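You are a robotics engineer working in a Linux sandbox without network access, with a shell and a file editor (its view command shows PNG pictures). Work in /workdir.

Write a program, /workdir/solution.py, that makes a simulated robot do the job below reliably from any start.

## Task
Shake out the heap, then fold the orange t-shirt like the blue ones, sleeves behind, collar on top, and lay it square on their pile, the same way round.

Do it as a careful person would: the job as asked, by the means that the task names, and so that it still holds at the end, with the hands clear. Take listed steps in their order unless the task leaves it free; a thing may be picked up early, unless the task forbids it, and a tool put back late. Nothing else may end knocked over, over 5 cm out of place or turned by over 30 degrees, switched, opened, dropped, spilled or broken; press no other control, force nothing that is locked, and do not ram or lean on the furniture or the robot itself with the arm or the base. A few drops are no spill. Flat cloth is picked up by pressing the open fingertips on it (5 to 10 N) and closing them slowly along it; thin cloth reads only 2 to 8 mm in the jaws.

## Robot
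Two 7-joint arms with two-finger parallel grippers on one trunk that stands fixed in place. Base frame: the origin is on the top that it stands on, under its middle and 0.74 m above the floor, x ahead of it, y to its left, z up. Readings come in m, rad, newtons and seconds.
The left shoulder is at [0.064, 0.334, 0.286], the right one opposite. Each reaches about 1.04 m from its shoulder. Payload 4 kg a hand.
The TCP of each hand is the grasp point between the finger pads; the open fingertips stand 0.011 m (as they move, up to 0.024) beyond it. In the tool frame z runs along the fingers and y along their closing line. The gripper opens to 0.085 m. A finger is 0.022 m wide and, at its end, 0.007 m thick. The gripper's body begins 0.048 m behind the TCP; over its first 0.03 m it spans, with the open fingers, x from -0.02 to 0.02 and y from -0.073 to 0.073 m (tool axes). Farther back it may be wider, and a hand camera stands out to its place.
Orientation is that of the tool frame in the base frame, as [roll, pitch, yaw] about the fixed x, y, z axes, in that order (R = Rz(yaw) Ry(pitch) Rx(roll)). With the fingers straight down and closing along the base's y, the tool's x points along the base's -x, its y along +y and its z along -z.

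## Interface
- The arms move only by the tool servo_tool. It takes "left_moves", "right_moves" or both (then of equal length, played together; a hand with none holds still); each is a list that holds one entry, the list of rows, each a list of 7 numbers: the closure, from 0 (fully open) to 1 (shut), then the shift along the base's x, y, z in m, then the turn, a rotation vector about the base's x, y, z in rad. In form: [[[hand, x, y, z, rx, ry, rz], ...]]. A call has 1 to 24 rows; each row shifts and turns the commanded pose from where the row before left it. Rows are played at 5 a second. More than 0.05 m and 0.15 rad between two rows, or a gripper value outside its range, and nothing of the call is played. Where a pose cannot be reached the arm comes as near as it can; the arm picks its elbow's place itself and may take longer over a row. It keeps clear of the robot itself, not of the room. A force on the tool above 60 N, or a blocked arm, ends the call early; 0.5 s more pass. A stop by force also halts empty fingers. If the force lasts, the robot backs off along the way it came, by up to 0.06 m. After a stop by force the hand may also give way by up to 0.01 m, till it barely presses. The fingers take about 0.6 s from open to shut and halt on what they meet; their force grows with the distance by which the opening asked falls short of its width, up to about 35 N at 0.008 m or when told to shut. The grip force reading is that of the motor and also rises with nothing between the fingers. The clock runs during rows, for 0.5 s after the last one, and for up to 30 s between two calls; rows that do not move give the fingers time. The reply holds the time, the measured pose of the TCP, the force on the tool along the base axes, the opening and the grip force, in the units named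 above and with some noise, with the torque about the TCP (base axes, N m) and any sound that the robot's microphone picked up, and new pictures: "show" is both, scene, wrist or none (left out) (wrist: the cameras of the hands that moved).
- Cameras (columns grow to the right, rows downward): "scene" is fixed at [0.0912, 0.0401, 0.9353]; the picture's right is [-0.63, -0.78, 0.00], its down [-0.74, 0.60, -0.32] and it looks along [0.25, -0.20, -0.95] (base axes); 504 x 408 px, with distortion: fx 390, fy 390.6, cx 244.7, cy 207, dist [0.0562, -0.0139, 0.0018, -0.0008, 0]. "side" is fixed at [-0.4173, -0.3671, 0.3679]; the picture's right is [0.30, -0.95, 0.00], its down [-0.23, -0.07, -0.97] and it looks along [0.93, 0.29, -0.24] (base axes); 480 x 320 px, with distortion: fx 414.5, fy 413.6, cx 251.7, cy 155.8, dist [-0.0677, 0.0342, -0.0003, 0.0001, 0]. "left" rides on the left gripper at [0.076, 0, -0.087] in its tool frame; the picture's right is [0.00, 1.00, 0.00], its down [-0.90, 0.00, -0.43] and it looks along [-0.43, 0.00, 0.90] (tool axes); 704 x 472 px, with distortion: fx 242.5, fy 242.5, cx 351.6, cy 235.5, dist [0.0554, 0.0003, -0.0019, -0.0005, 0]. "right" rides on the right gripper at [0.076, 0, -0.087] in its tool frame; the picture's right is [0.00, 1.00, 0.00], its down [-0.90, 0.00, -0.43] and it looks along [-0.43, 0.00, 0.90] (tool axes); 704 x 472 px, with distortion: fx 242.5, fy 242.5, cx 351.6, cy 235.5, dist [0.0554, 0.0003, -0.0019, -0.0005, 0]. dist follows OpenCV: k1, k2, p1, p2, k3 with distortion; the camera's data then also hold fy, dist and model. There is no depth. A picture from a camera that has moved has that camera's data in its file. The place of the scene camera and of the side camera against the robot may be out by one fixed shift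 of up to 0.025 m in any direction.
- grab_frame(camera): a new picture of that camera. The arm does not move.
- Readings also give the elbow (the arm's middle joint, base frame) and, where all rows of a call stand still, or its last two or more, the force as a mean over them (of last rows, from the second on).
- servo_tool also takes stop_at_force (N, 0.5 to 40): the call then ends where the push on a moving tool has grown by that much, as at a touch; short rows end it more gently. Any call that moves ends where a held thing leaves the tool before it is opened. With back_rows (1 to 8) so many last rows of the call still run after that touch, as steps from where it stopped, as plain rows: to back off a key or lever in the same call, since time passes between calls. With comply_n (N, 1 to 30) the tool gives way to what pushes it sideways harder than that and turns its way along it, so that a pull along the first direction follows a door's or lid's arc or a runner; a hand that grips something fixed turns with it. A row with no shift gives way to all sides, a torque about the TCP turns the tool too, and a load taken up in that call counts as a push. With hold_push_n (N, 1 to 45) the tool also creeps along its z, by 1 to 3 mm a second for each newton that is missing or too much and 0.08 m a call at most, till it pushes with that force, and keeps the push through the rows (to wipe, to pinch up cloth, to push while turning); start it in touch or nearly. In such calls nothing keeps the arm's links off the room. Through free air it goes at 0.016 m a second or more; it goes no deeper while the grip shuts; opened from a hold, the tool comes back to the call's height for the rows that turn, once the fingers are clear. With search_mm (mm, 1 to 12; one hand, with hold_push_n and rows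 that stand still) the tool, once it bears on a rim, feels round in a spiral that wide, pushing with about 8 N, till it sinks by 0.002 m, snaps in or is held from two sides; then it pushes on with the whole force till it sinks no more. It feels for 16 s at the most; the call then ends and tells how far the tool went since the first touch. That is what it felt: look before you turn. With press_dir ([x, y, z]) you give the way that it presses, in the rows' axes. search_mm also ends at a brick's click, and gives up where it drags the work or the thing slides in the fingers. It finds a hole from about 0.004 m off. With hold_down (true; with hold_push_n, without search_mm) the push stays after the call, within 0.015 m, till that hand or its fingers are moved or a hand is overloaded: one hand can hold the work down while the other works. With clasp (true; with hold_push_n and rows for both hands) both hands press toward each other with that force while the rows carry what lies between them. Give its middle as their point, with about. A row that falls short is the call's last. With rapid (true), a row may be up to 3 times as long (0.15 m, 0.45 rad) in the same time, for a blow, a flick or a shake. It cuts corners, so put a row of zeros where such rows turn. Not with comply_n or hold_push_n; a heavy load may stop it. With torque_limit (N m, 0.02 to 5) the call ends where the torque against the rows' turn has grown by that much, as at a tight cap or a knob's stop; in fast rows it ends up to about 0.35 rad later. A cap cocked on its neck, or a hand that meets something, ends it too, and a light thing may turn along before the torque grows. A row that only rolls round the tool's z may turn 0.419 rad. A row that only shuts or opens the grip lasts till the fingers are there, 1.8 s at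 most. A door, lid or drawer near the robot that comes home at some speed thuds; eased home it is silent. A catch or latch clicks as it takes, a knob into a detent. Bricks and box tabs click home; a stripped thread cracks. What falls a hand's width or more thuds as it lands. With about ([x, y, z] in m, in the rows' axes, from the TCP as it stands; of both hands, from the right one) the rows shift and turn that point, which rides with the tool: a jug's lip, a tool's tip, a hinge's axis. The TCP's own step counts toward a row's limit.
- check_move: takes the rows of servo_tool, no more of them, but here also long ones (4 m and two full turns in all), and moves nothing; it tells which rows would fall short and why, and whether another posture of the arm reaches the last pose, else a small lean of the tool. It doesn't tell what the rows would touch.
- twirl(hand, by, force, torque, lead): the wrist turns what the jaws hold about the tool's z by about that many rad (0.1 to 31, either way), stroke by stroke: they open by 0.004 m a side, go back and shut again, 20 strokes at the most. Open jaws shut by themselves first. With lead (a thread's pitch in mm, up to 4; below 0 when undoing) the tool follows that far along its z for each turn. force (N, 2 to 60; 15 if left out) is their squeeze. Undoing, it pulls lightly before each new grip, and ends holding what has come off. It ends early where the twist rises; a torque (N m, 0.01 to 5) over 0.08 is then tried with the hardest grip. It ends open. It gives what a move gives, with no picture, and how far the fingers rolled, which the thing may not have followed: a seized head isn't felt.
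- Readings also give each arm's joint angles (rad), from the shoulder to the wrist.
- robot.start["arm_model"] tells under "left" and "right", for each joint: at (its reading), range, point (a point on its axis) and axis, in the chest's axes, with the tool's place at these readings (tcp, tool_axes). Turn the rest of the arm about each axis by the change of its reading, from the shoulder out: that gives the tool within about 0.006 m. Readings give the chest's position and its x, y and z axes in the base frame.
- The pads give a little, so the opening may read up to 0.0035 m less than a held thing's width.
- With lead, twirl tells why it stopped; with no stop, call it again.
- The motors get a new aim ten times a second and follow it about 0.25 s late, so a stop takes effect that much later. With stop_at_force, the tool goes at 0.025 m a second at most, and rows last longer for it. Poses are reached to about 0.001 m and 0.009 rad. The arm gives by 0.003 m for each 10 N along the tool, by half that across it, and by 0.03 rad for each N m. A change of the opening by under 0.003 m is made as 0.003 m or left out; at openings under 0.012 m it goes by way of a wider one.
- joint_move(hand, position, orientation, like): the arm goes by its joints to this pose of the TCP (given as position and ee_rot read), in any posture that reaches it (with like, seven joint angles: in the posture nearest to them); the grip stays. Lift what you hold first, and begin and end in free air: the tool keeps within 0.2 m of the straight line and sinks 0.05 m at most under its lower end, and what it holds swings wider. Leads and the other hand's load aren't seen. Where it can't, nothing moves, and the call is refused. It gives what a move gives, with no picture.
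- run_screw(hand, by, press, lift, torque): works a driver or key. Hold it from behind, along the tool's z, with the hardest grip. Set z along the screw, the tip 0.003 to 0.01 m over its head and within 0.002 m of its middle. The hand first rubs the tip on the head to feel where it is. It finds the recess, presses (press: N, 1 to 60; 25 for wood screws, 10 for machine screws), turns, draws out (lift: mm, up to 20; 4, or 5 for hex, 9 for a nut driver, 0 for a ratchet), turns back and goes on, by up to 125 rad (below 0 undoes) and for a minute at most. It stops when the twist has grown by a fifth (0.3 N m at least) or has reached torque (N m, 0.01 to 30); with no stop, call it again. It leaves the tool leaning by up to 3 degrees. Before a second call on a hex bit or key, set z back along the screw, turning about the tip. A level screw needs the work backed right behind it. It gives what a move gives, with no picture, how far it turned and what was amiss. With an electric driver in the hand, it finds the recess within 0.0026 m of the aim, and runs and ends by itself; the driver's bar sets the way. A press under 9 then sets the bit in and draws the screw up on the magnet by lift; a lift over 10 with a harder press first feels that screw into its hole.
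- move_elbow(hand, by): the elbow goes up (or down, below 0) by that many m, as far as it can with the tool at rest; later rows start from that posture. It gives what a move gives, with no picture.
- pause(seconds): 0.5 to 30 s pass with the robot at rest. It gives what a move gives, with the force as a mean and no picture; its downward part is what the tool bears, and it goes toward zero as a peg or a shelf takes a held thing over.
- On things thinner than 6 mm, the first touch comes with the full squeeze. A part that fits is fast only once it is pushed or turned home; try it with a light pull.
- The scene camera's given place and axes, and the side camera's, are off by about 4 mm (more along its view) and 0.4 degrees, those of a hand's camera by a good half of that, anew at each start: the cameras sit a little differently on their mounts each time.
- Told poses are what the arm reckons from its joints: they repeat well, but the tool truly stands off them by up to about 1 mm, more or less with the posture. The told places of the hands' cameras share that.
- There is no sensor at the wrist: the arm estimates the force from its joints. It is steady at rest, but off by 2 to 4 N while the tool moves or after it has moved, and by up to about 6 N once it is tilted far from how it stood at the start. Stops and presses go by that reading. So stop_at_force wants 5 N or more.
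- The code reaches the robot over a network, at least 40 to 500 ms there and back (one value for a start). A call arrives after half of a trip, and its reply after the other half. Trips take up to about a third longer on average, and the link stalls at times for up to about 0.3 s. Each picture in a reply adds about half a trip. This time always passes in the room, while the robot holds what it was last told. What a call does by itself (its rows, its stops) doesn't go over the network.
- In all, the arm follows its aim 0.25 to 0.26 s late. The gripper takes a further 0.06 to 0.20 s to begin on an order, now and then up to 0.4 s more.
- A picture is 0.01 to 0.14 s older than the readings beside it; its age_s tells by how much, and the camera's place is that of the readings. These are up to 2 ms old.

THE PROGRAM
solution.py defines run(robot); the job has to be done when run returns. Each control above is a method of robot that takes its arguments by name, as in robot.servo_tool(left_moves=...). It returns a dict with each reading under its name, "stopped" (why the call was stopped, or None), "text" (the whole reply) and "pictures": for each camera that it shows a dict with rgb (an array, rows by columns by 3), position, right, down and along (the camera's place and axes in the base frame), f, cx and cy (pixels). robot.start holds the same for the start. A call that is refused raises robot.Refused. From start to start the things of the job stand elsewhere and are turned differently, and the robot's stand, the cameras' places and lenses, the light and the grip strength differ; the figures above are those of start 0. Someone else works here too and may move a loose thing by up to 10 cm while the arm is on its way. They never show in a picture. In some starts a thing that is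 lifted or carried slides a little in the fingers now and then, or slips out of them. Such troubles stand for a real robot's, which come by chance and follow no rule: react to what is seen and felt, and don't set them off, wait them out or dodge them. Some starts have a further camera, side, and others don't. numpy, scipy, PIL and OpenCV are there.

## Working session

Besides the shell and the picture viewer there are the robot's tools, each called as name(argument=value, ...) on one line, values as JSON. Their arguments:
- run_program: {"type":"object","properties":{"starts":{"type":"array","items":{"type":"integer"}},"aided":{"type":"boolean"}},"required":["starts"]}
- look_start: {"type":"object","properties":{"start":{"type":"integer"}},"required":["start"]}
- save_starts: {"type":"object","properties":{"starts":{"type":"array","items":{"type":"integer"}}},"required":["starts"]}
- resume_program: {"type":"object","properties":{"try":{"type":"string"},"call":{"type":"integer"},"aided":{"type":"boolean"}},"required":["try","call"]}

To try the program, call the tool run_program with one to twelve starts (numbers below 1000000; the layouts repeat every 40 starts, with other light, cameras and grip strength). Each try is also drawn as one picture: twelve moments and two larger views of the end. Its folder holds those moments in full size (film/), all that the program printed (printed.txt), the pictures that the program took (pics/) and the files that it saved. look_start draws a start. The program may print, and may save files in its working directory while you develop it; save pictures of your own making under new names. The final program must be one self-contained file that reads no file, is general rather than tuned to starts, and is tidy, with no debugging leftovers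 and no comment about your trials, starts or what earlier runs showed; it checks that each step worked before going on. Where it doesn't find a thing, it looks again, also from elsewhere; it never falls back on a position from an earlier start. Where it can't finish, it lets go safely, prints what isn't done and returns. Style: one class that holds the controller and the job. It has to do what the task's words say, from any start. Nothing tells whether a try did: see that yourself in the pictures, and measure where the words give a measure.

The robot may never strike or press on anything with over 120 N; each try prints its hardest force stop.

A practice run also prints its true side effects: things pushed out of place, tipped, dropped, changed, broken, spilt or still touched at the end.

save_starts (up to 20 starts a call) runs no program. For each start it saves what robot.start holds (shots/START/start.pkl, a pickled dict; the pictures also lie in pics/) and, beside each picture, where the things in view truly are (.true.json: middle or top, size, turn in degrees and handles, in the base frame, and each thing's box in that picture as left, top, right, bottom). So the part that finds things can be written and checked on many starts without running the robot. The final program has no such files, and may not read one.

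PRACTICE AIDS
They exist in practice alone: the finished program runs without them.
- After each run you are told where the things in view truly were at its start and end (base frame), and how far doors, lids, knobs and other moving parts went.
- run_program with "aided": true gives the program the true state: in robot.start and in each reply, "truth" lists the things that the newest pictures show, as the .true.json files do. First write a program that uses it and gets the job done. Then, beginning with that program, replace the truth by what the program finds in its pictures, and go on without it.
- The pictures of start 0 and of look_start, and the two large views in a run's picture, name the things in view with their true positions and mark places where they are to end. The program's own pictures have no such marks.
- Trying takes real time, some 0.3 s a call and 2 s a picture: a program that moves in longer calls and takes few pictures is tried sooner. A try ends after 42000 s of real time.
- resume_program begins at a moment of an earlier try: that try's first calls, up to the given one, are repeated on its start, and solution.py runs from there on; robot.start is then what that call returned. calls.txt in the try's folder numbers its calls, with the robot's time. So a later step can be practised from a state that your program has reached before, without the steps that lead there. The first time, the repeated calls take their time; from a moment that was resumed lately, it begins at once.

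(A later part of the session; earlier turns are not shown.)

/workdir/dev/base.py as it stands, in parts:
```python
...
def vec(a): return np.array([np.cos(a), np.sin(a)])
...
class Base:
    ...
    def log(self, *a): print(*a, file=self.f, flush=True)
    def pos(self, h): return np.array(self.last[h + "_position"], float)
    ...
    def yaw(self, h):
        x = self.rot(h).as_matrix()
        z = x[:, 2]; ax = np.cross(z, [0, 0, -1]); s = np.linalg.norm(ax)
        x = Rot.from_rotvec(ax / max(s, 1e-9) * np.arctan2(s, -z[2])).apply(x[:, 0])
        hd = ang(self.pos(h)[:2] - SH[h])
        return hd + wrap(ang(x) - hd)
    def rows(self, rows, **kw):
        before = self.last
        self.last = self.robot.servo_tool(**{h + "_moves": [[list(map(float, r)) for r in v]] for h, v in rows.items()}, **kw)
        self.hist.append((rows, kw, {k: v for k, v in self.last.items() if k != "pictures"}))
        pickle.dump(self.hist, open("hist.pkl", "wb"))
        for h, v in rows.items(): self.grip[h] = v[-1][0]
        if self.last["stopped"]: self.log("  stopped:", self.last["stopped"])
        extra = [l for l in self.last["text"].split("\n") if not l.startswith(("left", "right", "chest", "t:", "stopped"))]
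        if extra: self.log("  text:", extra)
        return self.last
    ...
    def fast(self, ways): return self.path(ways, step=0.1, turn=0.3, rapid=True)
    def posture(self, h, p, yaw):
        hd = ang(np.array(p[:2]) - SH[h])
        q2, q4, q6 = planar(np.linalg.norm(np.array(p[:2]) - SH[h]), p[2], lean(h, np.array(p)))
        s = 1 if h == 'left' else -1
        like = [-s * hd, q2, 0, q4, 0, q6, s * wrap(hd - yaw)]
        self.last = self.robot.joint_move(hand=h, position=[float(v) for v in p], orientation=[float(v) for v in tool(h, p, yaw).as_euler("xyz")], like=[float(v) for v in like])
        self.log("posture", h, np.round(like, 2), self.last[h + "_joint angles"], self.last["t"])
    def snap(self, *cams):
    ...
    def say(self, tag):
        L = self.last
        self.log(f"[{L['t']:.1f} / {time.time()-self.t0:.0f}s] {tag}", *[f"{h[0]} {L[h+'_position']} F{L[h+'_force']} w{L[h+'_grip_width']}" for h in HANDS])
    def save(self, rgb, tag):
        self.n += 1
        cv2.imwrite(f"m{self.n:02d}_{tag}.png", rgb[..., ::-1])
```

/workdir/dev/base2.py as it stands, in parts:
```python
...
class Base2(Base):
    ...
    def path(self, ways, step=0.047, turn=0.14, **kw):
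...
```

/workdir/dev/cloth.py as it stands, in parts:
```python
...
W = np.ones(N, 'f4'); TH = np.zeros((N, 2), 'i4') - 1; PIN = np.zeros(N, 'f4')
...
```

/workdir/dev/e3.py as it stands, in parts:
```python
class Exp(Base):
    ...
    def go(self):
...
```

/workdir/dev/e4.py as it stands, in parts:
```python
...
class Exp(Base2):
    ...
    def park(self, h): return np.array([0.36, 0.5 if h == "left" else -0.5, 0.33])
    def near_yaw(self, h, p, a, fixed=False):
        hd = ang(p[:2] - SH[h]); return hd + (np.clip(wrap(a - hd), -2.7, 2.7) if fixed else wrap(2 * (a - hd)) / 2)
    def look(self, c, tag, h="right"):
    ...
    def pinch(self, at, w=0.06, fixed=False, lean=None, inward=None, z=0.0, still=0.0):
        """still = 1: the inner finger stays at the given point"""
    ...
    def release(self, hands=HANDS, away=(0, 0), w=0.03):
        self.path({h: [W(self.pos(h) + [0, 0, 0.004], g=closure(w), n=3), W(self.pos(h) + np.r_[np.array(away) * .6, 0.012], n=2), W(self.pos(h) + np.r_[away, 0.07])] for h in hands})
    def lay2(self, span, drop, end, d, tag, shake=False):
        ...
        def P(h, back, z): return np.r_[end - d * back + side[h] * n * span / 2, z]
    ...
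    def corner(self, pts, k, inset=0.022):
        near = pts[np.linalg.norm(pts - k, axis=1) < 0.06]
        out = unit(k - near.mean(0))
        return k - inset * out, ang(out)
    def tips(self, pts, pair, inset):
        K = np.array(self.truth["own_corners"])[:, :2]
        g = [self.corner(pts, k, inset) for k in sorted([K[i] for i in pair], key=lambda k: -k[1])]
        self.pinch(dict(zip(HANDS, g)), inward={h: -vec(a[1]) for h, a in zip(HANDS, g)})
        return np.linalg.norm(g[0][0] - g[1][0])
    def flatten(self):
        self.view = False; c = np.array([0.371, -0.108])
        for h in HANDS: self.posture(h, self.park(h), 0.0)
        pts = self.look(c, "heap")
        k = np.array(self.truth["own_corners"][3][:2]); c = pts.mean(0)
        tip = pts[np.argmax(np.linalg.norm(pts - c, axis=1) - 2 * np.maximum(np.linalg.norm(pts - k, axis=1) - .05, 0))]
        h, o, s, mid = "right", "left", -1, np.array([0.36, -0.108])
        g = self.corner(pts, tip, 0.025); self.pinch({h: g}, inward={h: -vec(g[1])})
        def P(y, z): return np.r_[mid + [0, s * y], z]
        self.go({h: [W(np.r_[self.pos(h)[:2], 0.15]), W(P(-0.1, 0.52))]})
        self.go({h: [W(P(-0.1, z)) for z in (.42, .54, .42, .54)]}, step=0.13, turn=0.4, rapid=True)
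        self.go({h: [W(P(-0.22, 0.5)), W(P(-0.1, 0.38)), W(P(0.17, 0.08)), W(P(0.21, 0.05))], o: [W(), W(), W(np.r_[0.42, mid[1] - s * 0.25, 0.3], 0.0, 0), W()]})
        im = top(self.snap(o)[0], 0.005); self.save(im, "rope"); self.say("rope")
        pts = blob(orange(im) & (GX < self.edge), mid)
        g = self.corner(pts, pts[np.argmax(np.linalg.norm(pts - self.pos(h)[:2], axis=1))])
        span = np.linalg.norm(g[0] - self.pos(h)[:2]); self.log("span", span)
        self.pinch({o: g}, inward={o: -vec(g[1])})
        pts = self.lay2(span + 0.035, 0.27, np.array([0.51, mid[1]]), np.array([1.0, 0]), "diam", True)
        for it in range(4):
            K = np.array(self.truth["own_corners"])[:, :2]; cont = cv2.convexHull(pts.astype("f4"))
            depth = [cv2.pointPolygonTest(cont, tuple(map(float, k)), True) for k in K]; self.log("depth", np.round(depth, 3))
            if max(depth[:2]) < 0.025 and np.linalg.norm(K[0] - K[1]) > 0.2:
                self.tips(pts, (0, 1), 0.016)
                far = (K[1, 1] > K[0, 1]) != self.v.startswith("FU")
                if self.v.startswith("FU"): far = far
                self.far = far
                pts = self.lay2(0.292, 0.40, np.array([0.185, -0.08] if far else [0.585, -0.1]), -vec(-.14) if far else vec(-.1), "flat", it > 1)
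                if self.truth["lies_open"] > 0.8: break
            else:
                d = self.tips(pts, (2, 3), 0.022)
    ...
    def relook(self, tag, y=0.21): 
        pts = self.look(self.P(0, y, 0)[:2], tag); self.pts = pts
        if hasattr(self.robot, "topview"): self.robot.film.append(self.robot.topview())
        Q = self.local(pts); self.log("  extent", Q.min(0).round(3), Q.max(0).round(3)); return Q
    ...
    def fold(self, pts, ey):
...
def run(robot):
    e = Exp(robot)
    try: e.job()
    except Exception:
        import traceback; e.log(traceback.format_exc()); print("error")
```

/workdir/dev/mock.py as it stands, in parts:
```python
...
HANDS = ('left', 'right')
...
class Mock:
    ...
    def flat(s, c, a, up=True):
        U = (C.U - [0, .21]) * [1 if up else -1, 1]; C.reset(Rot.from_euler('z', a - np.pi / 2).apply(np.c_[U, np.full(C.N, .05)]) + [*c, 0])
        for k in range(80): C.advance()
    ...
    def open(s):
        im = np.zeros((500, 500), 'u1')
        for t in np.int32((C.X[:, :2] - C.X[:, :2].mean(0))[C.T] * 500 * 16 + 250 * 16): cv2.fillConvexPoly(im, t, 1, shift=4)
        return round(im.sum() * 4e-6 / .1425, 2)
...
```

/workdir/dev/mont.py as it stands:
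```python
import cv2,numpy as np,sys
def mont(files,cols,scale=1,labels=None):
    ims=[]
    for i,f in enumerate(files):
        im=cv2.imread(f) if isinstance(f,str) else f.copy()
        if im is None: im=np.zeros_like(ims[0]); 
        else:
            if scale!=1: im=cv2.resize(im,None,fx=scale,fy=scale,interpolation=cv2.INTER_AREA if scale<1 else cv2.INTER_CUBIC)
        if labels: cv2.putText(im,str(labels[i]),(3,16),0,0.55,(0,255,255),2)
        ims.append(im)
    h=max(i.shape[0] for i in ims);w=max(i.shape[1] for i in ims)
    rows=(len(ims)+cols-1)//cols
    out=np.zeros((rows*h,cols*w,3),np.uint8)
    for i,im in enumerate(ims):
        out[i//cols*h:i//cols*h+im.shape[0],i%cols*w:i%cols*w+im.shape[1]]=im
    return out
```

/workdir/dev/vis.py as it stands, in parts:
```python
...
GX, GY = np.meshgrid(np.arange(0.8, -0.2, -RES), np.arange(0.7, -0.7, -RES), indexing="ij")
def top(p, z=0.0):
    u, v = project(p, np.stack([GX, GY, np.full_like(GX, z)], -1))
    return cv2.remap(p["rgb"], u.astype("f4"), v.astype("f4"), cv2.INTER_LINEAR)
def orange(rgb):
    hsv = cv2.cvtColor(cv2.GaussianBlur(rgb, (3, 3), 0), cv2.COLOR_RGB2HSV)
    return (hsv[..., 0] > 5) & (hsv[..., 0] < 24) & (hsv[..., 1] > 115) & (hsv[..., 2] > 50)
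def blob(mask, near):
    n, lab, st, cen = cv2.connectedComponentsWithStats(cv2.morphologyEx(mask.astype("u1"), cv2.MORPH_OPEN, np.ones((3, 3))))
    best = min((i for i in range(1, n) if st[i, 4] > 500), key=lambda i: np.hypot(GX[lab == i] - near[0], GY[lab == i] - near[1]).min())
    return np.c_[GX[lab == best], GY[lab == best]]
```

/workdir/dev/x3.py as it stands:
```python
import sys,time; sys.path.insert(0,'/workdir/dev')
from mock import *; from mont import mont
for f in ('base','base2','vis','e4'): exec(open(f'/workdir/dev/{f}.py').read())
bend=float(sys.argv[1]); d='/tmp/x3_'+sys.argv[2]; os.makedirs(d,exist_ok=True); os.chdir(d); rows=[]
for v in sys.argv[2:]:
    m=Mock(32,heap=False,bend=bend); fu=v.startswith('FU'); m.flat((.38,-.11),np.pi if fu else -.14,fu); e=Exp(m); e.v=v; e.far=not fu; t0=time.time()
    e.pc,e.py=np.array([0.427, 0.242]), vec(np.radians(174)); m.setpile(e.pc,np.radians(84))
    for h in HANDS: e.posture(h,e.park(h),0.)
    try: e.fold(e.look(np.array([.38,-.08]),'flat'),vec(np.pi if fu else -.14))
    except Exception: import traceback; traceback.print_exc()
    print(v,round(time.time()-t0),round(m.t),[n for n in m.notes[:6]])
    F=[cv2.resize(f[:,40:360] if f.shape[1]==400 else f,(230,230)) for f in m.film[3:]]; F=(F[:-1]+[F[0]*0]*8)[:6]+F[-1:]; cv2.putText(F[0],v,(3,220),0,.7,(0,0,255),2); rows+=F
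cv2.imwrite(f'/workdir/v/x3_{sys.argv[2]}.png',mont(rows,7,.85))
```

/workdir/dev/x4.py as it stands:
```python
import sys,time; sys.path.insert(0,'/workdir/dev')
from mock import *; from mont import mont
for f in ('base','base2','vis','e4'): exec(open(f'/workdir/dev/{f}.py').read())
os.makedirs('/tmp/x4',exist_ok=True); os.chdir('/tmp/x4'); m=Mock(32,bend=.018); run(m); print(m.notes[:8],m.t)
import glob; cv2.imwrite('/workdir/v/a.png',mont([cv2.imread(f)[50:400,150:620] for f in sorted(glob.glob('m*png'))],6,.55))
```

View /workdir/v/x3_HO.a.png

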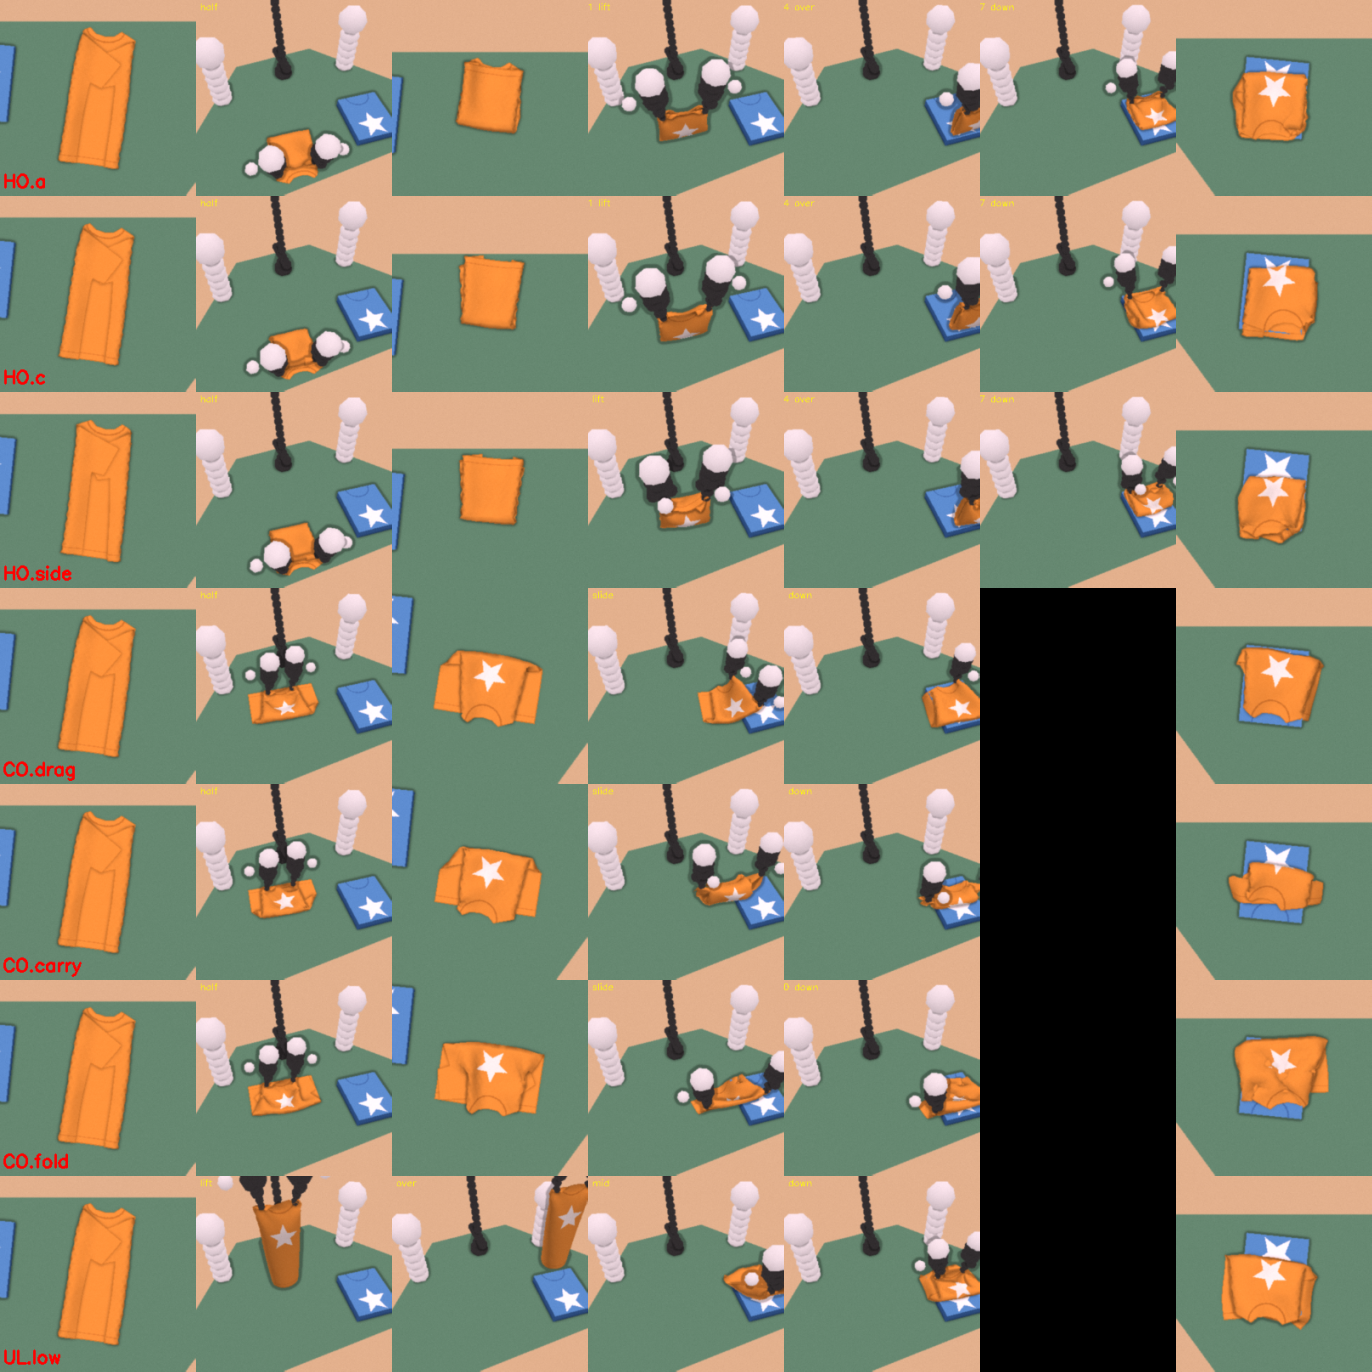

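```bash
grep -v truth /tmp/x4/log.txt | cut -c1-130 | tail -32; cat /tmp/a.txt | cut -c1-800
```

```text
[123.8 / 441s] looked sleeves l [0.36, 0.5, 0.33] F[-0.3, 0.3, 0.1] w0.085 r [0.4498, -0.1081, 0.4199] F[-1.4, 0.4, -0.5] w0.085
posture left [-0.52  0.09  0.    1.69  0.    1.36  0.52] [-0.518, 0.089, 0.002, 1.691, -0.0, 1.362, 0.52] 131.09999999999684
depth [-0.004  0.034 -0.004 -0.001]
  text: ['']
  text: ['']
[136.5 / 456s] pinched w0.06 still 0.0 l [0.5603, 0.0111, 0.0255] F[-0.1, -1.0, 2.0] w0.005 r [0.5851, -0.2322, 0.0255] F[0.6, 1.0
  text: ['']
[140.0 / 489s] hang l [0.2199, 0.0969, 0.3799] F[-0.7, -18.0, 0.1] w0.005 r [0.2199, -0.3128, 0.3799] F[0.8, 19.2, -0.2] w0.005
  text: ['']
[141.7 / 506s] hang l [0.22, 0.097, 0.37] F[0.2, -19.0, 0.9] w0.005 r [0.22, -0.313, 0.37] F[-0.1, 18.9, 0.4] w0.005
  text: ['']
  text: ['']
[147.3 / 545s] laid l [0.5399, 0.0971, 0.102] F[0.9, 1.1, 0.1] w0.04 r [0.5398, -0.313, 0.102] F[-1.4, -1.6, -0.7] w0.04
  text: ['']
  text: ['']
[150.9 / 545s] looked sleeves l [0.36, 0.5, 0.33] F[-0.7, -0.6, 0.0] w0.085 r [0.4498, -0.1081, 0.4199] F[0.1, 0.1, -0.3] w0.085
frame [ 0.5224478  -0.27152895] [0.08588923 0.99630469]
side 1 [0.031 0.018] [0.01  0.259] -0.02162972531808128
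  text: ['']
  text: ['']
[157.0 / 555s] pinched w0.04 still 1 l [0.5552, -0.2564, 0.0255] F[-0.9, -1.4, 6.0] w0.005 r [0.5547, -0.0146, 0.0255] F[-1.0, -1.
  text: ['']
[159.5 / 568s] side l [0.4497, -0.2475, 0.04] F[0.4, 0.4, -0.7] w0.005 r [0.4916, -0.009, 0.04] F[0.1, -0.2, 0.8] w0.005
  text: ['']
  text: ['']
  text: ['']
[165.6 / 577s] looked side l [0.36, 0.5, 0.33] F[0.0, -0.8, -1.3] w0.085 r [0.45, -0.0623, 0.42] F[-2.0, 1.2, 0.2] w0.085
  extent [-0.138 -0.022] [-0.019  0.317]
side -1 [-0.092  0.016] [-0.086  0.289] -0.07018919101812787
  text: ['']
  text: ['']
[171.5 / 586s] pinched w0.04 still 1 l [0.4317, -0.2474, 0.0255] F[-0.3, 0.7, 1.7] w0.005 r [0.4612, 0.0238, 0.0255] F[0.4, 0.3, 1
```

```bash
cd /workdir; pkill -f x4.py; sed -i 's/if max(depth\[:2\]) < 0.025 and np.linalg/if max(depth[:2]) < (0.025 if it == 0 else 0.07) and np.linalg/' dev/e4.py; sed -i 's/if extra: self.log/if any(extra): self.log/' dev/base.py; cat dev/base.py dev/base2.py dev/vis.py dev/e4.py > solution.py; python3 -c "import solution"
```

```text
(no output)
```

run_program(starts=[72,112,152,192,232,272,312,352,392,432,472,512], aided=true)

```text
start 72: the program ran to its end; ended at 48 s after 16 calls; force stops 0; side effects: child tee is still touched; picture: runs/007_start72/film.png
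truly, at the start (base frame, m): orange t-shirt middle [0.371, -0.108, 0.028], its own corners (two of the hem, then the upper outer ends) [[0.434, -0.09, 0.002], [0.363, -0.031, 0.002], [0.323, -0.024, 0.001], [0.452, -0.154, 0.001]], the middle of its top edge [0.275, -0.143, 0.002], 20% lying open; folded blue t-shirt middle [0.427, 0.242, 0.031], turned 84.0 degrees; folded blue t-shirt middle [0.429, 0.256, 0.01], turned 81.0 degrees
truly, at the end (base frame, m): orange t-shirt middle [0.216, -0.106, 0.253], its own corners (two of the hem, then the upper outer ends) [[0.208, -0.087, 0.163], [0.236, 0.024, 0.294], [0.219, 0.028, 0.317], [0.202, -0.233, 0.321]], the middle of its top edge [0.21, -0.098, 0.155], 18% lying open; folded blue t-shirt middle [0.427, 0.242, 0.031], turned 84.0 degrees
HO.a
error

start 112: the program ran to its end; ended at 44 s after 16 calls; force stops 0; side effects: child tee is still touched; picture: runs/007_start112/film.png
truly, at the start (base frame, m): orange t-shirt middle [0.371, -0.108, 0.028], its own corners (two of the hem, then the upper outer ends) [[0.434, -0.09, 0.002], [0.363, -0.031, 0.002], [0.323, -0.024, 0.001], [0.452, -0.154, 0.001]], the middle of its top edge [0.275, -0.143, 0.002], 20% lying open; folded blue t-shirt middle [0.427, 0.242, 0.031], turned 84.0 degrees; folded blue t-shirt middle [0.429, 0.256, 0.01], turned 81.0 degrees
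truly, at the end (base frame, m): orange t-shirt middle [0.203, -0.151, 0.226], its own corners (two of the hem, then the upper outer ends) [[0.224, -0.132, 0.137], [0.223, 0.115, 0.32], [0.204, -0.033, 0.025], [0.206, -0.321, 0.322]], the middle of its top edge [0.192, -0.274, 0.11], 17% lying open; folded blue t-shirt middle [0.427, 0.242, 0.031], turned 84.0 degrees; folded blue t-shirt middle [0.429, 0.256, 0.01], turned 81.0 degrees
HO.b
error

start 152: the program ran to its end; ended at 44 s after 16 calls; force stops 0; side effects: child tee is still touched; picture: runs/007_start152/film.png
truly, at the start (base frame, m): orange t-shirt middle [0.371, -0.108, 0.028], its own corners (two of the hem, then the upper outer ends) [[0.434, -0.09, 0.002], [0.363, -0.031, 0.002], [0.323, -0.024, 0.001], [0.452, -0.154, 0.001]], the middle of its top edge [0.275, -0.143, 0.002], 20% lying open; folded blue t-shirt middle [0.427, 0.242, 0.031], turned 84.0 degrees; folded blue t-shirt middle [0.429, 0.256, 0.01], turned 81.0 degrees
truly, at the end (base frame, m): orange t-shirt middle [0.203, -0.148, 0.234], its own corners (two of the hem, then the upper outer ends) [[0.217, -0.125, 0.148], [0.227, 0.119, 0.33], [0.197, -0.031, 0.036], [0.208, -0.325, 0.314]], the middle of its top edge [0.193, -0.272, 0.119], 16% lying open; folded blue t-shirt middle [0.427, 0.242, 0.031], turned 84.0 degrees; folded blue t-shirt middle [0.429, 0.256, 0.01], turned 81.0 degrees
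HO.side
error

start 192: the program ran to its end; ended at 46 s after 16 calls; force stops 0; side effects: child tee is still touched; picture: runs/007_start192/film.png
truly, at the start (base frame, m): orange t-shirt middle [0.371, -0.108, 0.028], its own corners (two of the hem, then the upper outer ends) [[0.434, -0.09, 0.002], [0.363, -0.031, 0.002], [0.323, -0.024, 0.001], [0.452, -0.154, 0.001]], the middle of its top edge [0.275, -0.143, 0.002], 20% lying open; folded blue t-shirt middle [0.427, 0.242, 0.031], turned 84.0 degrees; folded blue t-shirt middle [0.429, 0.256, 0.01], turned 81.0 degrees
truly, at the end (base frame, m): orange t-shirt middle [0.211, -0.126, 0.287], its own corners (two of the hem, then the upper outer ends) [[0.235, -0.178, 0.138], [0.222, 0.018, 0.306], [0.219, 0.013, 0.311], [0.207, -0.229, 0.316]], the middle of its top edge [0.2, -0.083, 0.207], 15% lying open; folded blue t-shirt middle [0.427, 0.242, 0.031], turned 84.0 degrees
HO.d
error

start 232: the program ran to its end; ended at 46 s after 16 calls; force stops 0; side effects: child tee is still touched; picture: runs/007_start232/film.png
truly, at the start (base frame, m): orange t-shirt middle [0.371, -0.108, 0.028], its own corners (two of the hem, then the upper outer ends) [[0.434, -0.09, 0.002], [0.363, -0.031, 0.002], [0.323, -0.024, 0.001], [0.452, -0.154, 0.001]], the middle of its top edge [0.275, -0.143, 0.002], 20% lying open; folded blue t-shirt middle [0.427, 0.242, 0.031], turned 84.0 degrees; folded blue t-shirt middle [0.429, 0.256, 0.01], turned 81.0 degrees
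truly, at the end (base frame, m): orange t-shirt middle [0.206, -0.123, 0.289], its own corners (two of the hem, then the upper outer ends) [[0.233, -0.178, 0.142], [0.224, 0.041, 0.322], [0.2, -0.02, 0.312], [0.206, -0.227, 0.313]], the middle of its top edge [0.195, -0.086, 0.209], 15% lying open; folded blue t-shirt middle [0.427, 0.242, 0.031], turned 84.0 degrees
CO.a
error

start 272: the program ran to its end; ended at 52 s after 16 calls; force stops 0; side effects: child tee is still touched; picture: runs/007_start272/film.png
truly, at the start (base frame, m): orange t-shirt middle [0.371, -0.108, 0.028], its own corners (two of the hem, then the upper outer ends) [[0.434, -0.09, 0.002], [0.363, -0.031, 0.002], [0.323, -0.024, 0.001], [0.452, -0.154, 0.001]], the middle of its top edge [0.275, -0.143, 0.002], 20% lying open; folded blue t-shirt middle [0.427, 0.242, 0.031], turned 84.0 degrees; folded blue t-shirt middle [0.429, 0.256, 0.01], turned 81.0 degrees
truly, at the end (base frame, m): orange t-shirt middle [0.208, -0.131, 0.285], its own corners (two of the hem, then the upper outer ends) [[0.221, -0.16, 0.15], [0.225, 0.029, 0.306], [0.217, 0.023, 0.32], [0.202, -0.235, 0.317]], the middle of its top edge [0.227, -0.115, 0.197], 16% lying open; folded blue t-shirt middle [0.427, 0.242, 0.031], turned 84.0 degrees
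CO.drag
error

start 312: the program ran to its end; ended at 49 s after 16 calls; force stops 0; side effects: child tee is still touched; picture: runs/007_start312/film.png
truly, at the start (base frame, m): orange t-shirt middle [0.371, -0.108, 0.028], its own corners (two of the hem, then the upper outer ends) [[0.434, -0.09, 0.002], [0.363, -0.031, 0.002], [0.323, -0.024, 0.001], [0.452, -0.154, 0.001]], the middle of its top edge [0.275, -0.143, 0.002], 20% lying open; folded blue t-shirt middle [0.427, 0.242, 0.031], turned 84.0 degrees; folded blue t-shirt middle [0.429, 0.256, 0.01], turned 81.0 degrees
truly, at the end (base frame, m): orange t-shirt middle [0.201, -0.126, 0.283], its own corners (two of the hem, then the upper outer ends) [[0.217, -0.163, 0.141], [0.225, 0.038, 0.318], [0.193, -0.004, 0.299], [0.203, -0.225, 0.318]], the middle of its top edge [0.205, -0.102, 0.196], 15% lying open; folded blue t-shirt middle [0.427, 0.242, 0.031], turned 84.0 degrees
CO.carry
error

start 352: the program ran to its end; ended at 47 s after 16 calls; force stops 0; side effects: child tee is still touched; picture: runs/007_start352/film.png
truly, at the start (base frame, m): orange t-shirt middle [0.371, -0.108, 0.028], its own corners (two of the hem, then the upper outer ends) [[0.434, -0.09, 0.002], [0.363, -0.031, 0.002], [0.323, -0.024, 0.001], [0.452, -0.154, 0.001]], the middle of its top edge [0.275, -0.143, 0.002], 20% lying open; folded blue t-shirt middle [0.427, 0.242, 0.031], turned 84.0 degrees; folded blue t-shirt middle [0.429, 0.256, 0.01], turned 81.0 degrees
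truly, at the end (base frame, m): orange t-shirt middle [0.204, -0.129, 0.28], its own corners (two of the hem, then the upper outer ends) [[0.233, -0.176, 0.142], [0.222, 0.038, 0.319], [0.196, 0.022, 0.282], [0.208, -0.235, 0.315]], the middle of its top edge [0.222, -0.102, 0.193], 15% lying open; folded blue t-shirt middle [0.427, 0.242, 0.031], turned 84.0 degrees
UL.a
error

start 392: the program ran to its end; ended at 45 s after 16 calls; force stops 0; side effects: child tee is still touched; picture: runs/007_start392/film.png
truly, at the start (base frame, m): orange t-shirt middle [0.371, -0.108, 0.028], its own corners (two of the hem, then the upper outer ends) [[0.434, -0.09, 0.002], [0.363, -0.032, 0.002], [0.323, -0.025, 0.001], [0.452, -0.155, 0.001]], the middle of its top edge [0.275, -0.143, 0.002], 20% lying open; folded blue t-shirt middle [0.427, 0.242, 0.031], turned 84.0 degrees; folded blue t-shirt middle [0.429, 0.256, 0.01], turned 81.0 degrees
truly, at the end (base frame, m): orange t-shirt middle [0.215, -0.104, 0.302], its own corners (two of the hem, then the upper outer ends) [[0.225, -0.009, 0.34], [0.221, 0.022, 0.313], [0.202, -0.005, 0.256], [0.209, -0.216, 0.315]], the middle of its top edge [0.237, -0.008, 0.31], 14% lying open; folded blue t-shirt middle [0.427, 0.242, 0.031], turned 84.0 degrees
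FU.a
error

start 432: the program ran to its end; ended at 47 s after 16 calls; force stops 0; side effects: child tee is still touched; picture: runs/007_start432/film.png
truly, at the start (base frame, m): orange t-shirt middle [0.371, -0.108, 0.028], its own corners (two of the hem, then the upper outer ends) [[0.434, -0.09, 0.002], [0.363, -0.031, 0.002], [0.323, -0.024, 0.001], [0.452, -0.154, 0.001]], the middle of its top edge [0.275, -0.143, 0.002], 20% lying open; folded blue t-shirt middle [0.427, 0.242, 0.031], turned 84.0 degrees; folded blue t-shirt middle [0.429, 0.256, 0.01], turned 81.0 degrees
truly, at the end (base frame, m): orange t-shirt middle [0.203, -0.148, 0.23], its own corners (two of the hem, then the upper outer ends) [[0.224, -0.121, 0.147], [0.225, 0.115, 0.333], [0.198, -0.03, 0.03], [0.206, -0.322, 0.317]], the middle of its top edge [0.187, -0.274, 0.113], 17% lying open; folded blue t-shirt middle [0.427, 0.242, 0.031], turned 84.0 degrees; folded blue t-shirt middle [0.429, 0.256, 0.01], turned 81.0 degrees
CO.fold
error

start 472: the program ran to its end; ended at 48 s after 16 calls; force stops 0; side effects: child tee is still touched; picture: runs/007_start472/film.png
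truly, at the start (base frame, m): orange t-shirt middle [0.371, -0.108, 0.028], its own corners (two of the hem, then the upper outer ends) [[0.434, -0.09, 0.002], [0.363, -0.031, 0.002], [0.323, -0.024, 0.001], [0.452, -0.154, 0.001]], the middle of its top edge [0.275, -0.143, 0.002], 20% lying open; folded blue t-shirt middle [0.427, 0.242, 0.031], turned 84.0 degrees; folded blue t-shirt middle [0.429, 0.256, 0.01], turned 81.0 degrees
truly, at the end (base frame, m): orange t-shirt middle [0.205, -0.112, 0.288], its own corners (two of the hem, then the upper outer ends) [[0.215, -0.116, 0.143], [0.228, 0.12, 0.331], [0.221, 0.075, 0.309], [0.205, -0.319, 0.313]], the middle of its top edge [0.196, -0.141, 0.194], 18% lying open; folded blue t-shirt middle [0.427, 0.242, 0.031], turned 84.0 degrees; folded blue t-shirt middle [0.429, 0.256, 0.01], turned 81.0 degrees
HO.c
error

start 512: the program ran to its end; ended at 44 s after 16 calls; force stops 0; side effects: child tee is still touched; picture: runs/007_start512/film.png
truly, at the start (base frame, m): orange t-shirt middle [0.371, -0.108, 0.028], its own corners (two of the hem, then the upper outer ends) [[0.434, -0.09, 0.002], [0.363, -0.031, 0.002], [0.323, -0.024, 0.001], [0.452, -0.154, 0.001]], the middle of its top edge [0.275, -0.143, 0.002], 20% lying open; folded blue t-shirt middle [0.427, 0.242, 0.031], turned 84.0 degrees; folded blue t-shirt middle [0.429, 0.256, 0.01], turned 81.0 degrees
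truly, at the end (base frame, m): orange t-shirt middle [0.2, -0.122, 0.282], its own corners (two of the hem, then the upper outer ends) [[0.23, -0.157, 0.147], [0.23, 0.037, 0.323], [0.204, -0.003, 0.299], [0.204, -0.227, 0.319]], the middle of its top edge [0.204, -0.092, 0.198], 15% lying open; folded blue t-shirt middle [0.427, 0.242, 0.031], turned 84.0 degrees
UL.low
error
```

```bash
cd /workdir; grep -v truth runs/007_start72/log.txt | cut -c1-220; for s in 72 112 152 192 232 272 312 352 392 432 472 512; do echo $s $(grep -E "span|EMPTY|stopped" runs/007_start$s/log.txt | cut -c1-60) $(grep -E "pinched" runs/007_start$s/log.txt | grep -o "w0\.00[0-9]*") $(tail -2 runs/007_start$s/log.txt | cut -c1-100); done
```

```text
variant HO.a
posture left [-0.52  0.09  0.    1.69  0.    1.36  0.52] [-0.496, 0.087, 0.03, 1.693, -0.003, 1.361, 0.524] 6.5
posture right [-0.52  0.09  0.    1.69  0.    1.36  0.52] [-0.407, 0.086, 0.124, 1.695, -0.012, 1.36, 0.532] 16.2
[20.7 / 69s] looked heap l [0.3599, 0.4998, 0.3294] F[-0.1, -0.6, 0.6] w0.0852 r [0.431, -0.1081, 0.4198] F[0.5, 1.3, 1.2] w0.0852
posture right [ 0.54  0.29  0.    1.15  0.    1.7  -0.54] [0.525, 0.29, -0.016, 1.154, 0.003, 1.696, -0.541] 23.0
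[28.1 / 247s] pinched w0.06 still 0.0 l [0.3599, 0.4999, 0.3294] F[0.2, -0.5, 0.8] w0.0852 r [0.4632, -0.133, 0.0272] F[-0.9, 1.6, 4.3] w0.0065
[37.9 / 884s] rope l [0.4202, 0.1415, 0.2994] F[0.1, -0.2, 0.1] w0.0852 r [0.3591, -0.318, 0.0504] F[-0.3, 0.0, -0.4] w0.006
span 0.22543514334487239
[42.7 / 1123s] pinched w0.06 still 0.0 l [0.2773, -0.1081, 0.0269] F[-0.8, 1.0, 3.7] w0.006 r [0.3594, -0.3178, 0.051] F[0.2, -0.1, -0.5] w0.006
[45.7 / 1296s] hang l [0.2199, 0.0227, 0.3493] F[0.0, -1.9, -0.2] w0.006 r [0.2203, -0.2384, 0.3495] F[-0.8, 1.7, -0.2] w0.0053
Traceback (most recent call last):
  File "solution.py", line 392, in run
    try: e.job()
         ~~~~~^^
  File "solution.py", line 388, in job
  File "solution.py", line 265, in flatten
    pts = self.lay2(span + 0.035, 0.27, np.array([0.51, mid[1]]), np.array([1.0, 0]), "diam", True)
  File "solution.py", line 235, in lay2
    self.film("hang")
    ~~~~~~~~~^^^^^^^^
  File "solution.py", line 206, in film
    if hasattr(self.robot, "shot"): self.robot.shot(tag)
                                    ~~~~~~~~~~~~~~~^^^^^
TypeError: Robot.__getattr__.<locals>.call() takes 0 positional arguments but 1 was given

72 span 0.22543514334487239 pts = self.lay2(span + 0.035, 0.27, np.array([0.51, mid[ w0.0065 w0.006 w0.006 TypeError: Robot.__getattr__.<locals>.call() takes 0 positional arguments but 1 was given
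112 span 0.3840871423624928 pts = self.lay2(span + 0.035, 0.27, np.array([0.51, mid[ w0.0064 w0.0041 w0.0064 TypeError: Robot.__getattr__.<locals>.call() takes 0 positional arguments but 1 was given
152 span 0.39250678718834253 pts = self.lay2(span + 0.035, 0.27, np.array([0.51, mid[ w0.0064 w0.0044 w0.0044 TypeError: Robot.__getattr__.<locals>.call() takes 0 positional arguments but 1 was given
192 span 0.21309008457686263 pts = self.lay2(span + 0.035, 0.27, np.array([0.51, mid[ w0.0075 w0.0092 w0.0075 TypeError: Robot.__getattr__.<locals>.call() takes 0 positional arguments but 1 was given
232 span 0.2068206811258514 pts = self.lay2(span + 0.035, 0.27, np.array([0.51, mid[ w0.0067 w0.008 w0.0067 TypeError: Robot.__getattr__.<locals>.call() takes 0 positional arguments but 1 was given
272 span 0.22266399871668807 pts = self.lay2(span + 0.035, 0.27, np.array([0.51, mid[ w0.0073 w0.0064 w0.0073 TypeError: Robot.__getattr__.<locals>.call() takes 0 positional arguments but 1 was given
312 span 0.20432553415681867 pts = self.lay2(span + 0.035, 0.27, np.array([0.51, mid[ w0.0077 w0.0067 w0.007 TypeError: Robot.__getattr__.<locals>.call() takes 0 positional arguments but 1 was given
352 span 0.22189161015171857 pts = self.lay2(span + 0.035, 0.27, np.array([0.51, mid[ w0.0082 w0.0051 w0.0075 TypeError: Robot.__getattr__.<locals>.call() takes 0 positional arguments but 1 was given
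392 span 0.19013329515740596 pts = self.lay2(span + 0.035, 0.27, np.array([0.51, mid[ w0.008 w0.0055 w0.008 TypeError: Robot.__getattr__.<locals>.call() takes 0 positional arguments but 1 was given
432 span 0.3871837711379837 pts = self.lay2(span + 0.035, 0.27, np.array([0.51, mid[ w0.0051 w0.0035 w0.0051 TypeError: Robot.__getattr__.<locals>.call() takes 0 positional arguments but 1 was given
472 span 0.38295144572855816 pts = self.lay2(span + 0.035, 0.27, np.array([0.51, mid[ w0.0043 w0.0061 w0.004 TypeError: Robot.__getattr__.<locals>.call() takes 0 positional arguments but 1 was given
512 span 0.20886068171204905 pts = self.lay2(span + 0.035, 0.27, np.array([0.51, mid[ w0.0061 w0.0082 w0.0061 TypeError: Robot.__getattr__.<locals>.call() takes 0 positional arguments but 1 was given
```

```bash
cd /workdir; python3 -c "
import sys; sys.path.insert(0,'dev')
from mont import *
import glob
S=[72,112,152,192,232,272,312,352,392,432,472,512]
cv2.imwrite('v/a.png',mont([cv2.imread(f'runs/007_start{s}/m02_rope.png')[80:330,250:600] for s in S],4,1,S))
"
```

```text
(no output)
```

View /workdir/v/a.png

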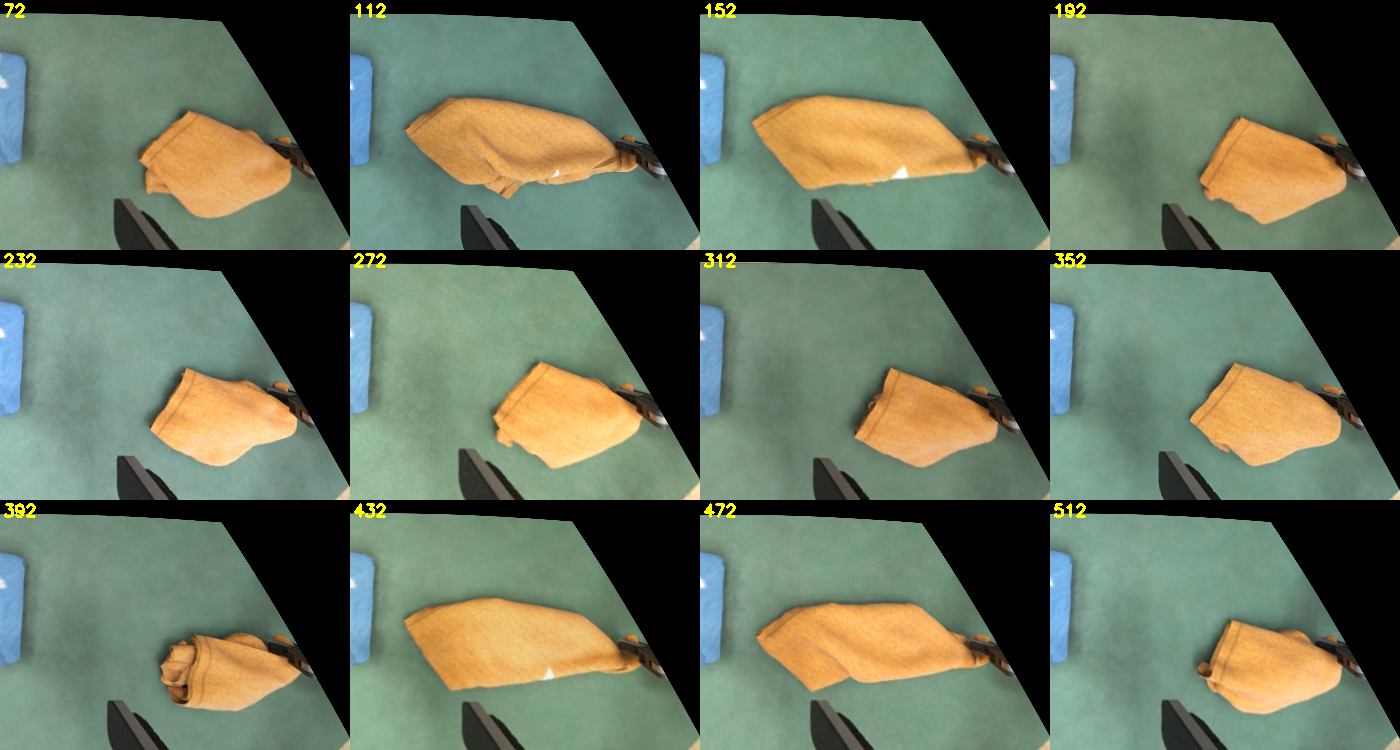

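```bash
cd /workdir; python3 - <<'E'
s=open('dev/e4.py').read()
s=s.replace('hasattr(self.robot, "shot")','MOCK').replace('hasattr(self.robot, "topview")','MOCK')
s='MOCK = False\n'+s
a=s.index('        def P(y, z): return np.r_[mid + [0, s * y], z]'); b=s.index('        pts = self.lay2(span + 0.035')
s=s[:a]+'''        def P(y, z): return np.r_[mid + [0, s * y], z]
        for it in range(5):
            self.go({h: [W(np.r_[self.pos(h)[:2], 0.15]), W(P(-0.2, 0.53), self.near_yaw(h, P(0, 0), self.yaw(h)) if it == 0 else None)]})
            if it != 1: self.go({h: [W(P(-0.2, z)) for z in (.42, .54, .42, .52)]}, step=0.13, turn=0.4, rapid=True)
            self.go({h: [W(P(-0.1, 0.38)), W(P(0.17, 0.08)), W(P(0.21, 0.055))], o: [W(), W(np.r_[0.42, mid[1] - s * 0.23, 0.3], 0.0, 0), W()]})
            im = top(self.snap(o)[0], 0.005); self.save(im, "rope"); self.say("rope")
            pts = blob(orange(im) & (GX < self.edge), mid); d = np.linalg.norm(pts - self.pos(h)[:2], axis=1)
            if self.last[h + "_grip_width"] < .0012: self.log("LOST"); self.path({h: [W(self.pos(h) + [0, 0, .1], g=0)]}); d *= .5
            g = self.corner(pts, pts[np.argmax(d)], .018)
            span = d.max() - .018; self.log("span", span)
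            if span < .2: self.release([h], w=.05); self.fast({h: [W(self.park(h), 0.0, 0)]})
            self.pinch({o: g}, .05, inward={o: -vec(g[1])})
            if span > 0.365: break
            if span >= .2: self.release([h], w=.05); self.fast({h: [W(np.r_[self.pos(h)[:2], .25], g=0), W(self.park(h), 0.0)]})
            h, o, s = o, h, -s
'''+s[b:]
s=s.replace('g = self.corner(pts, tip, 0.025); self.pinch({h: g}, inward','g = self.corner(pts, tip, 0.016); self.pinch({h: g}, .05, inward')
s=s.replace('> 8400','> 9000')
open('dev/e4.py','w').write(s)
s=open('dev/x3.py').read().replace("bend=float","MOCK=True; bend=float"); open('dev/x3.py','w').write(s)
E
cat > dev/x4.py <<'E'
import sys,time; sys.path.insert(0,'/workdir/dev')
from mock import *; from mont import mont
for f in ('base','base2','vis','e4'): exec(open(f'/workdir/dev/{f}.py').read())
class Proxy:
    def __init__(s,m): s.m=m; s.start=m.start; s.Refused=m.Refused
    def __getattr__(s,k): return lambda **kw: getattr(s.m,k)(**kw)
os.makedirs('/tmp/x4'+sys.argv[1],exist_ok=True); os.chdir('/tmp/x4'+sys.argv[1])
if sys.argv[1]=='a':
    m=Mock(32,bend=.018); Exp.tips=lambda *a: 1/0; run(Proxy(m))
else:
    m=Mock(32,heap=False,bend=.015); m.flat((.38,-.11),-.14,False); e=Exp(Proxy(m)); e.v='HO.a'; e.far=True; e.view=False; e.pc,e.py=np.array([0.427, 0.242]), vec(np.radians(174))
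    for h in HANDS: e.posture(h,e.park(h),0.)
    pts=e.look(np.array([.36,-.09]),'flat'); e.tips(pts,(0,1),.016); pts=e.lay2(.292,.4,np.array([0.185, -0.08]),-vec(-.14),'flat'); e.fold(pts,vec(-.14))
print(m.notes[:8],m.t)
E
rm -rf /tmp/x4*; timeout 500 python3 dev/x4.py a > /tmp/a.txt 2>&1 & timeout 500 python3 dev/x4.py b 2>&1 | cut -c1-800; wait; cut -c1-1000 /tmp/a.txt; grep -v truth /tmp/x4a/log.txt | cut -c1-130 | tail -22; ls /tmp/x4b
```

```text
[(46.0, 'HIT left-right -0.002 (11, 23) L[ 0.17 -0.23  0.13] R[ 0.46 -0.32  0.13]')] 168.5999999999947
HO.a
error
[] 82.59999999999958
[29.7 / 8s] pinched w0.05 still 0.0 l [0.36, 0.5, 0.33] F[-0.3, -1.4, -1.4] w0.085 r [0.3591, -0.04, 0.0255] F[-0.4, -0.0, -0.2] w
[38.6 / 54s] rope l [0.4198, 0.122, 0.2999] F[2.0, -0.1, -0.7] w0.085 r [0.36, -0.318, 0.055] F[-1.7, -1.3, 0.0] w0.005
span 0.17052055590836698
[48.7 / 59s] pinched w0.05 still 0.0 l [0.3418, -0.1475, 0.0255] F[0.4, 0.1, 0.2] w0.005 r [0.36, -0.5, 0.33] F[-1.0, -0.0, -0.3] 
[56.3 / 68s] rope l [0.3599, 0.102, 0.055] F[0.0, 0.6, 0.3] w0.005 r [0.4199, -0.338, 0.3] F[-0.3, -0.3, -0.4] w0.085
span 0.36555496346677696
[61.4 / 73s] pinched w0.05 still 0.0 l [0.3599, 0.102, 0.055] F[-0.4, 0.4, -0.8] w0.005 r [0.4027, -0.2625, 0.0255] F[-0.2, 0.8, 2
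[64.3 / 77s] hang l [0.22, 0.0923, 0.35] F[-0.0, -0.4, -0.0] w0.005 r [0.2198, -0.3083, 0.3499] F[0.3, 0.5, 0.1] w0.005
[66.0 / 80s] hang l [0.22, 0.0923, 0.34] F[0.9, 1.8, -0.5] w0.005 r [0.22, -0.3083, 0.34] F[-0.4, 0.6, 0.8] w0.005
[71.7 / 87s] laid l [0.5099, 0.0923, 0.102] F[0.5, 0.3, -0.1] w0.04 r [0.5099, -0.3083, 0.102] F[0.7, 1.2, -1.2] w0.04
[75.3 / 87s] looked diam l [0.36, 0.5, 0.33] F[1.2, -0.1, 0.5] w0.085 r [0.4348, -0.1081, 0.42] F[1.9, -0.8, 0.7] w0.085
posture left [-0.52  0.09  0.    1.69  0.    1.36  0.52] [-0.518, 0.089, 0.002, 1.691, -0.0, 1.362, 0.52] 82.59999999999958
depth [-0.003 -0.002  0.003 -0.004]
Traceback (most recent call last):
  File "<string>", line 212, in run
  File "<string>", line 208, in job
  File "<string>", line 90, in flatten
  File "/workdir/dev/x4.py", line 9, in <lambda>
    m=Mock(32,bend=.018); Exp.tips=lambda *a: 1/0; run(Proxy(m))
                                              ~^~
ZeroDivisionError: division by zero

hist.pkl
log.txt
m01_flat.png
m02_shang.png
m03_flat.png
m04_pl.png
m05_pr.png
m06_sside.png
m07_side.png
m08_pr.png
m09_pl.png
m10_sside.png
m11_side.png
m12_pl.png
m13_pr.png
m14_shalf.png
m15_half.png
m16_pl.png
m17_pr.png
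m18_slift.png
m19_sover.png
m20_sdown.png
m21_end.png
```

```bash
cd /workdir; cat dev/base.py dev/base2.py dev/vis.py dev/e4.py > solution.py; python3 -c "import solution"
```

```text
(no output)
```

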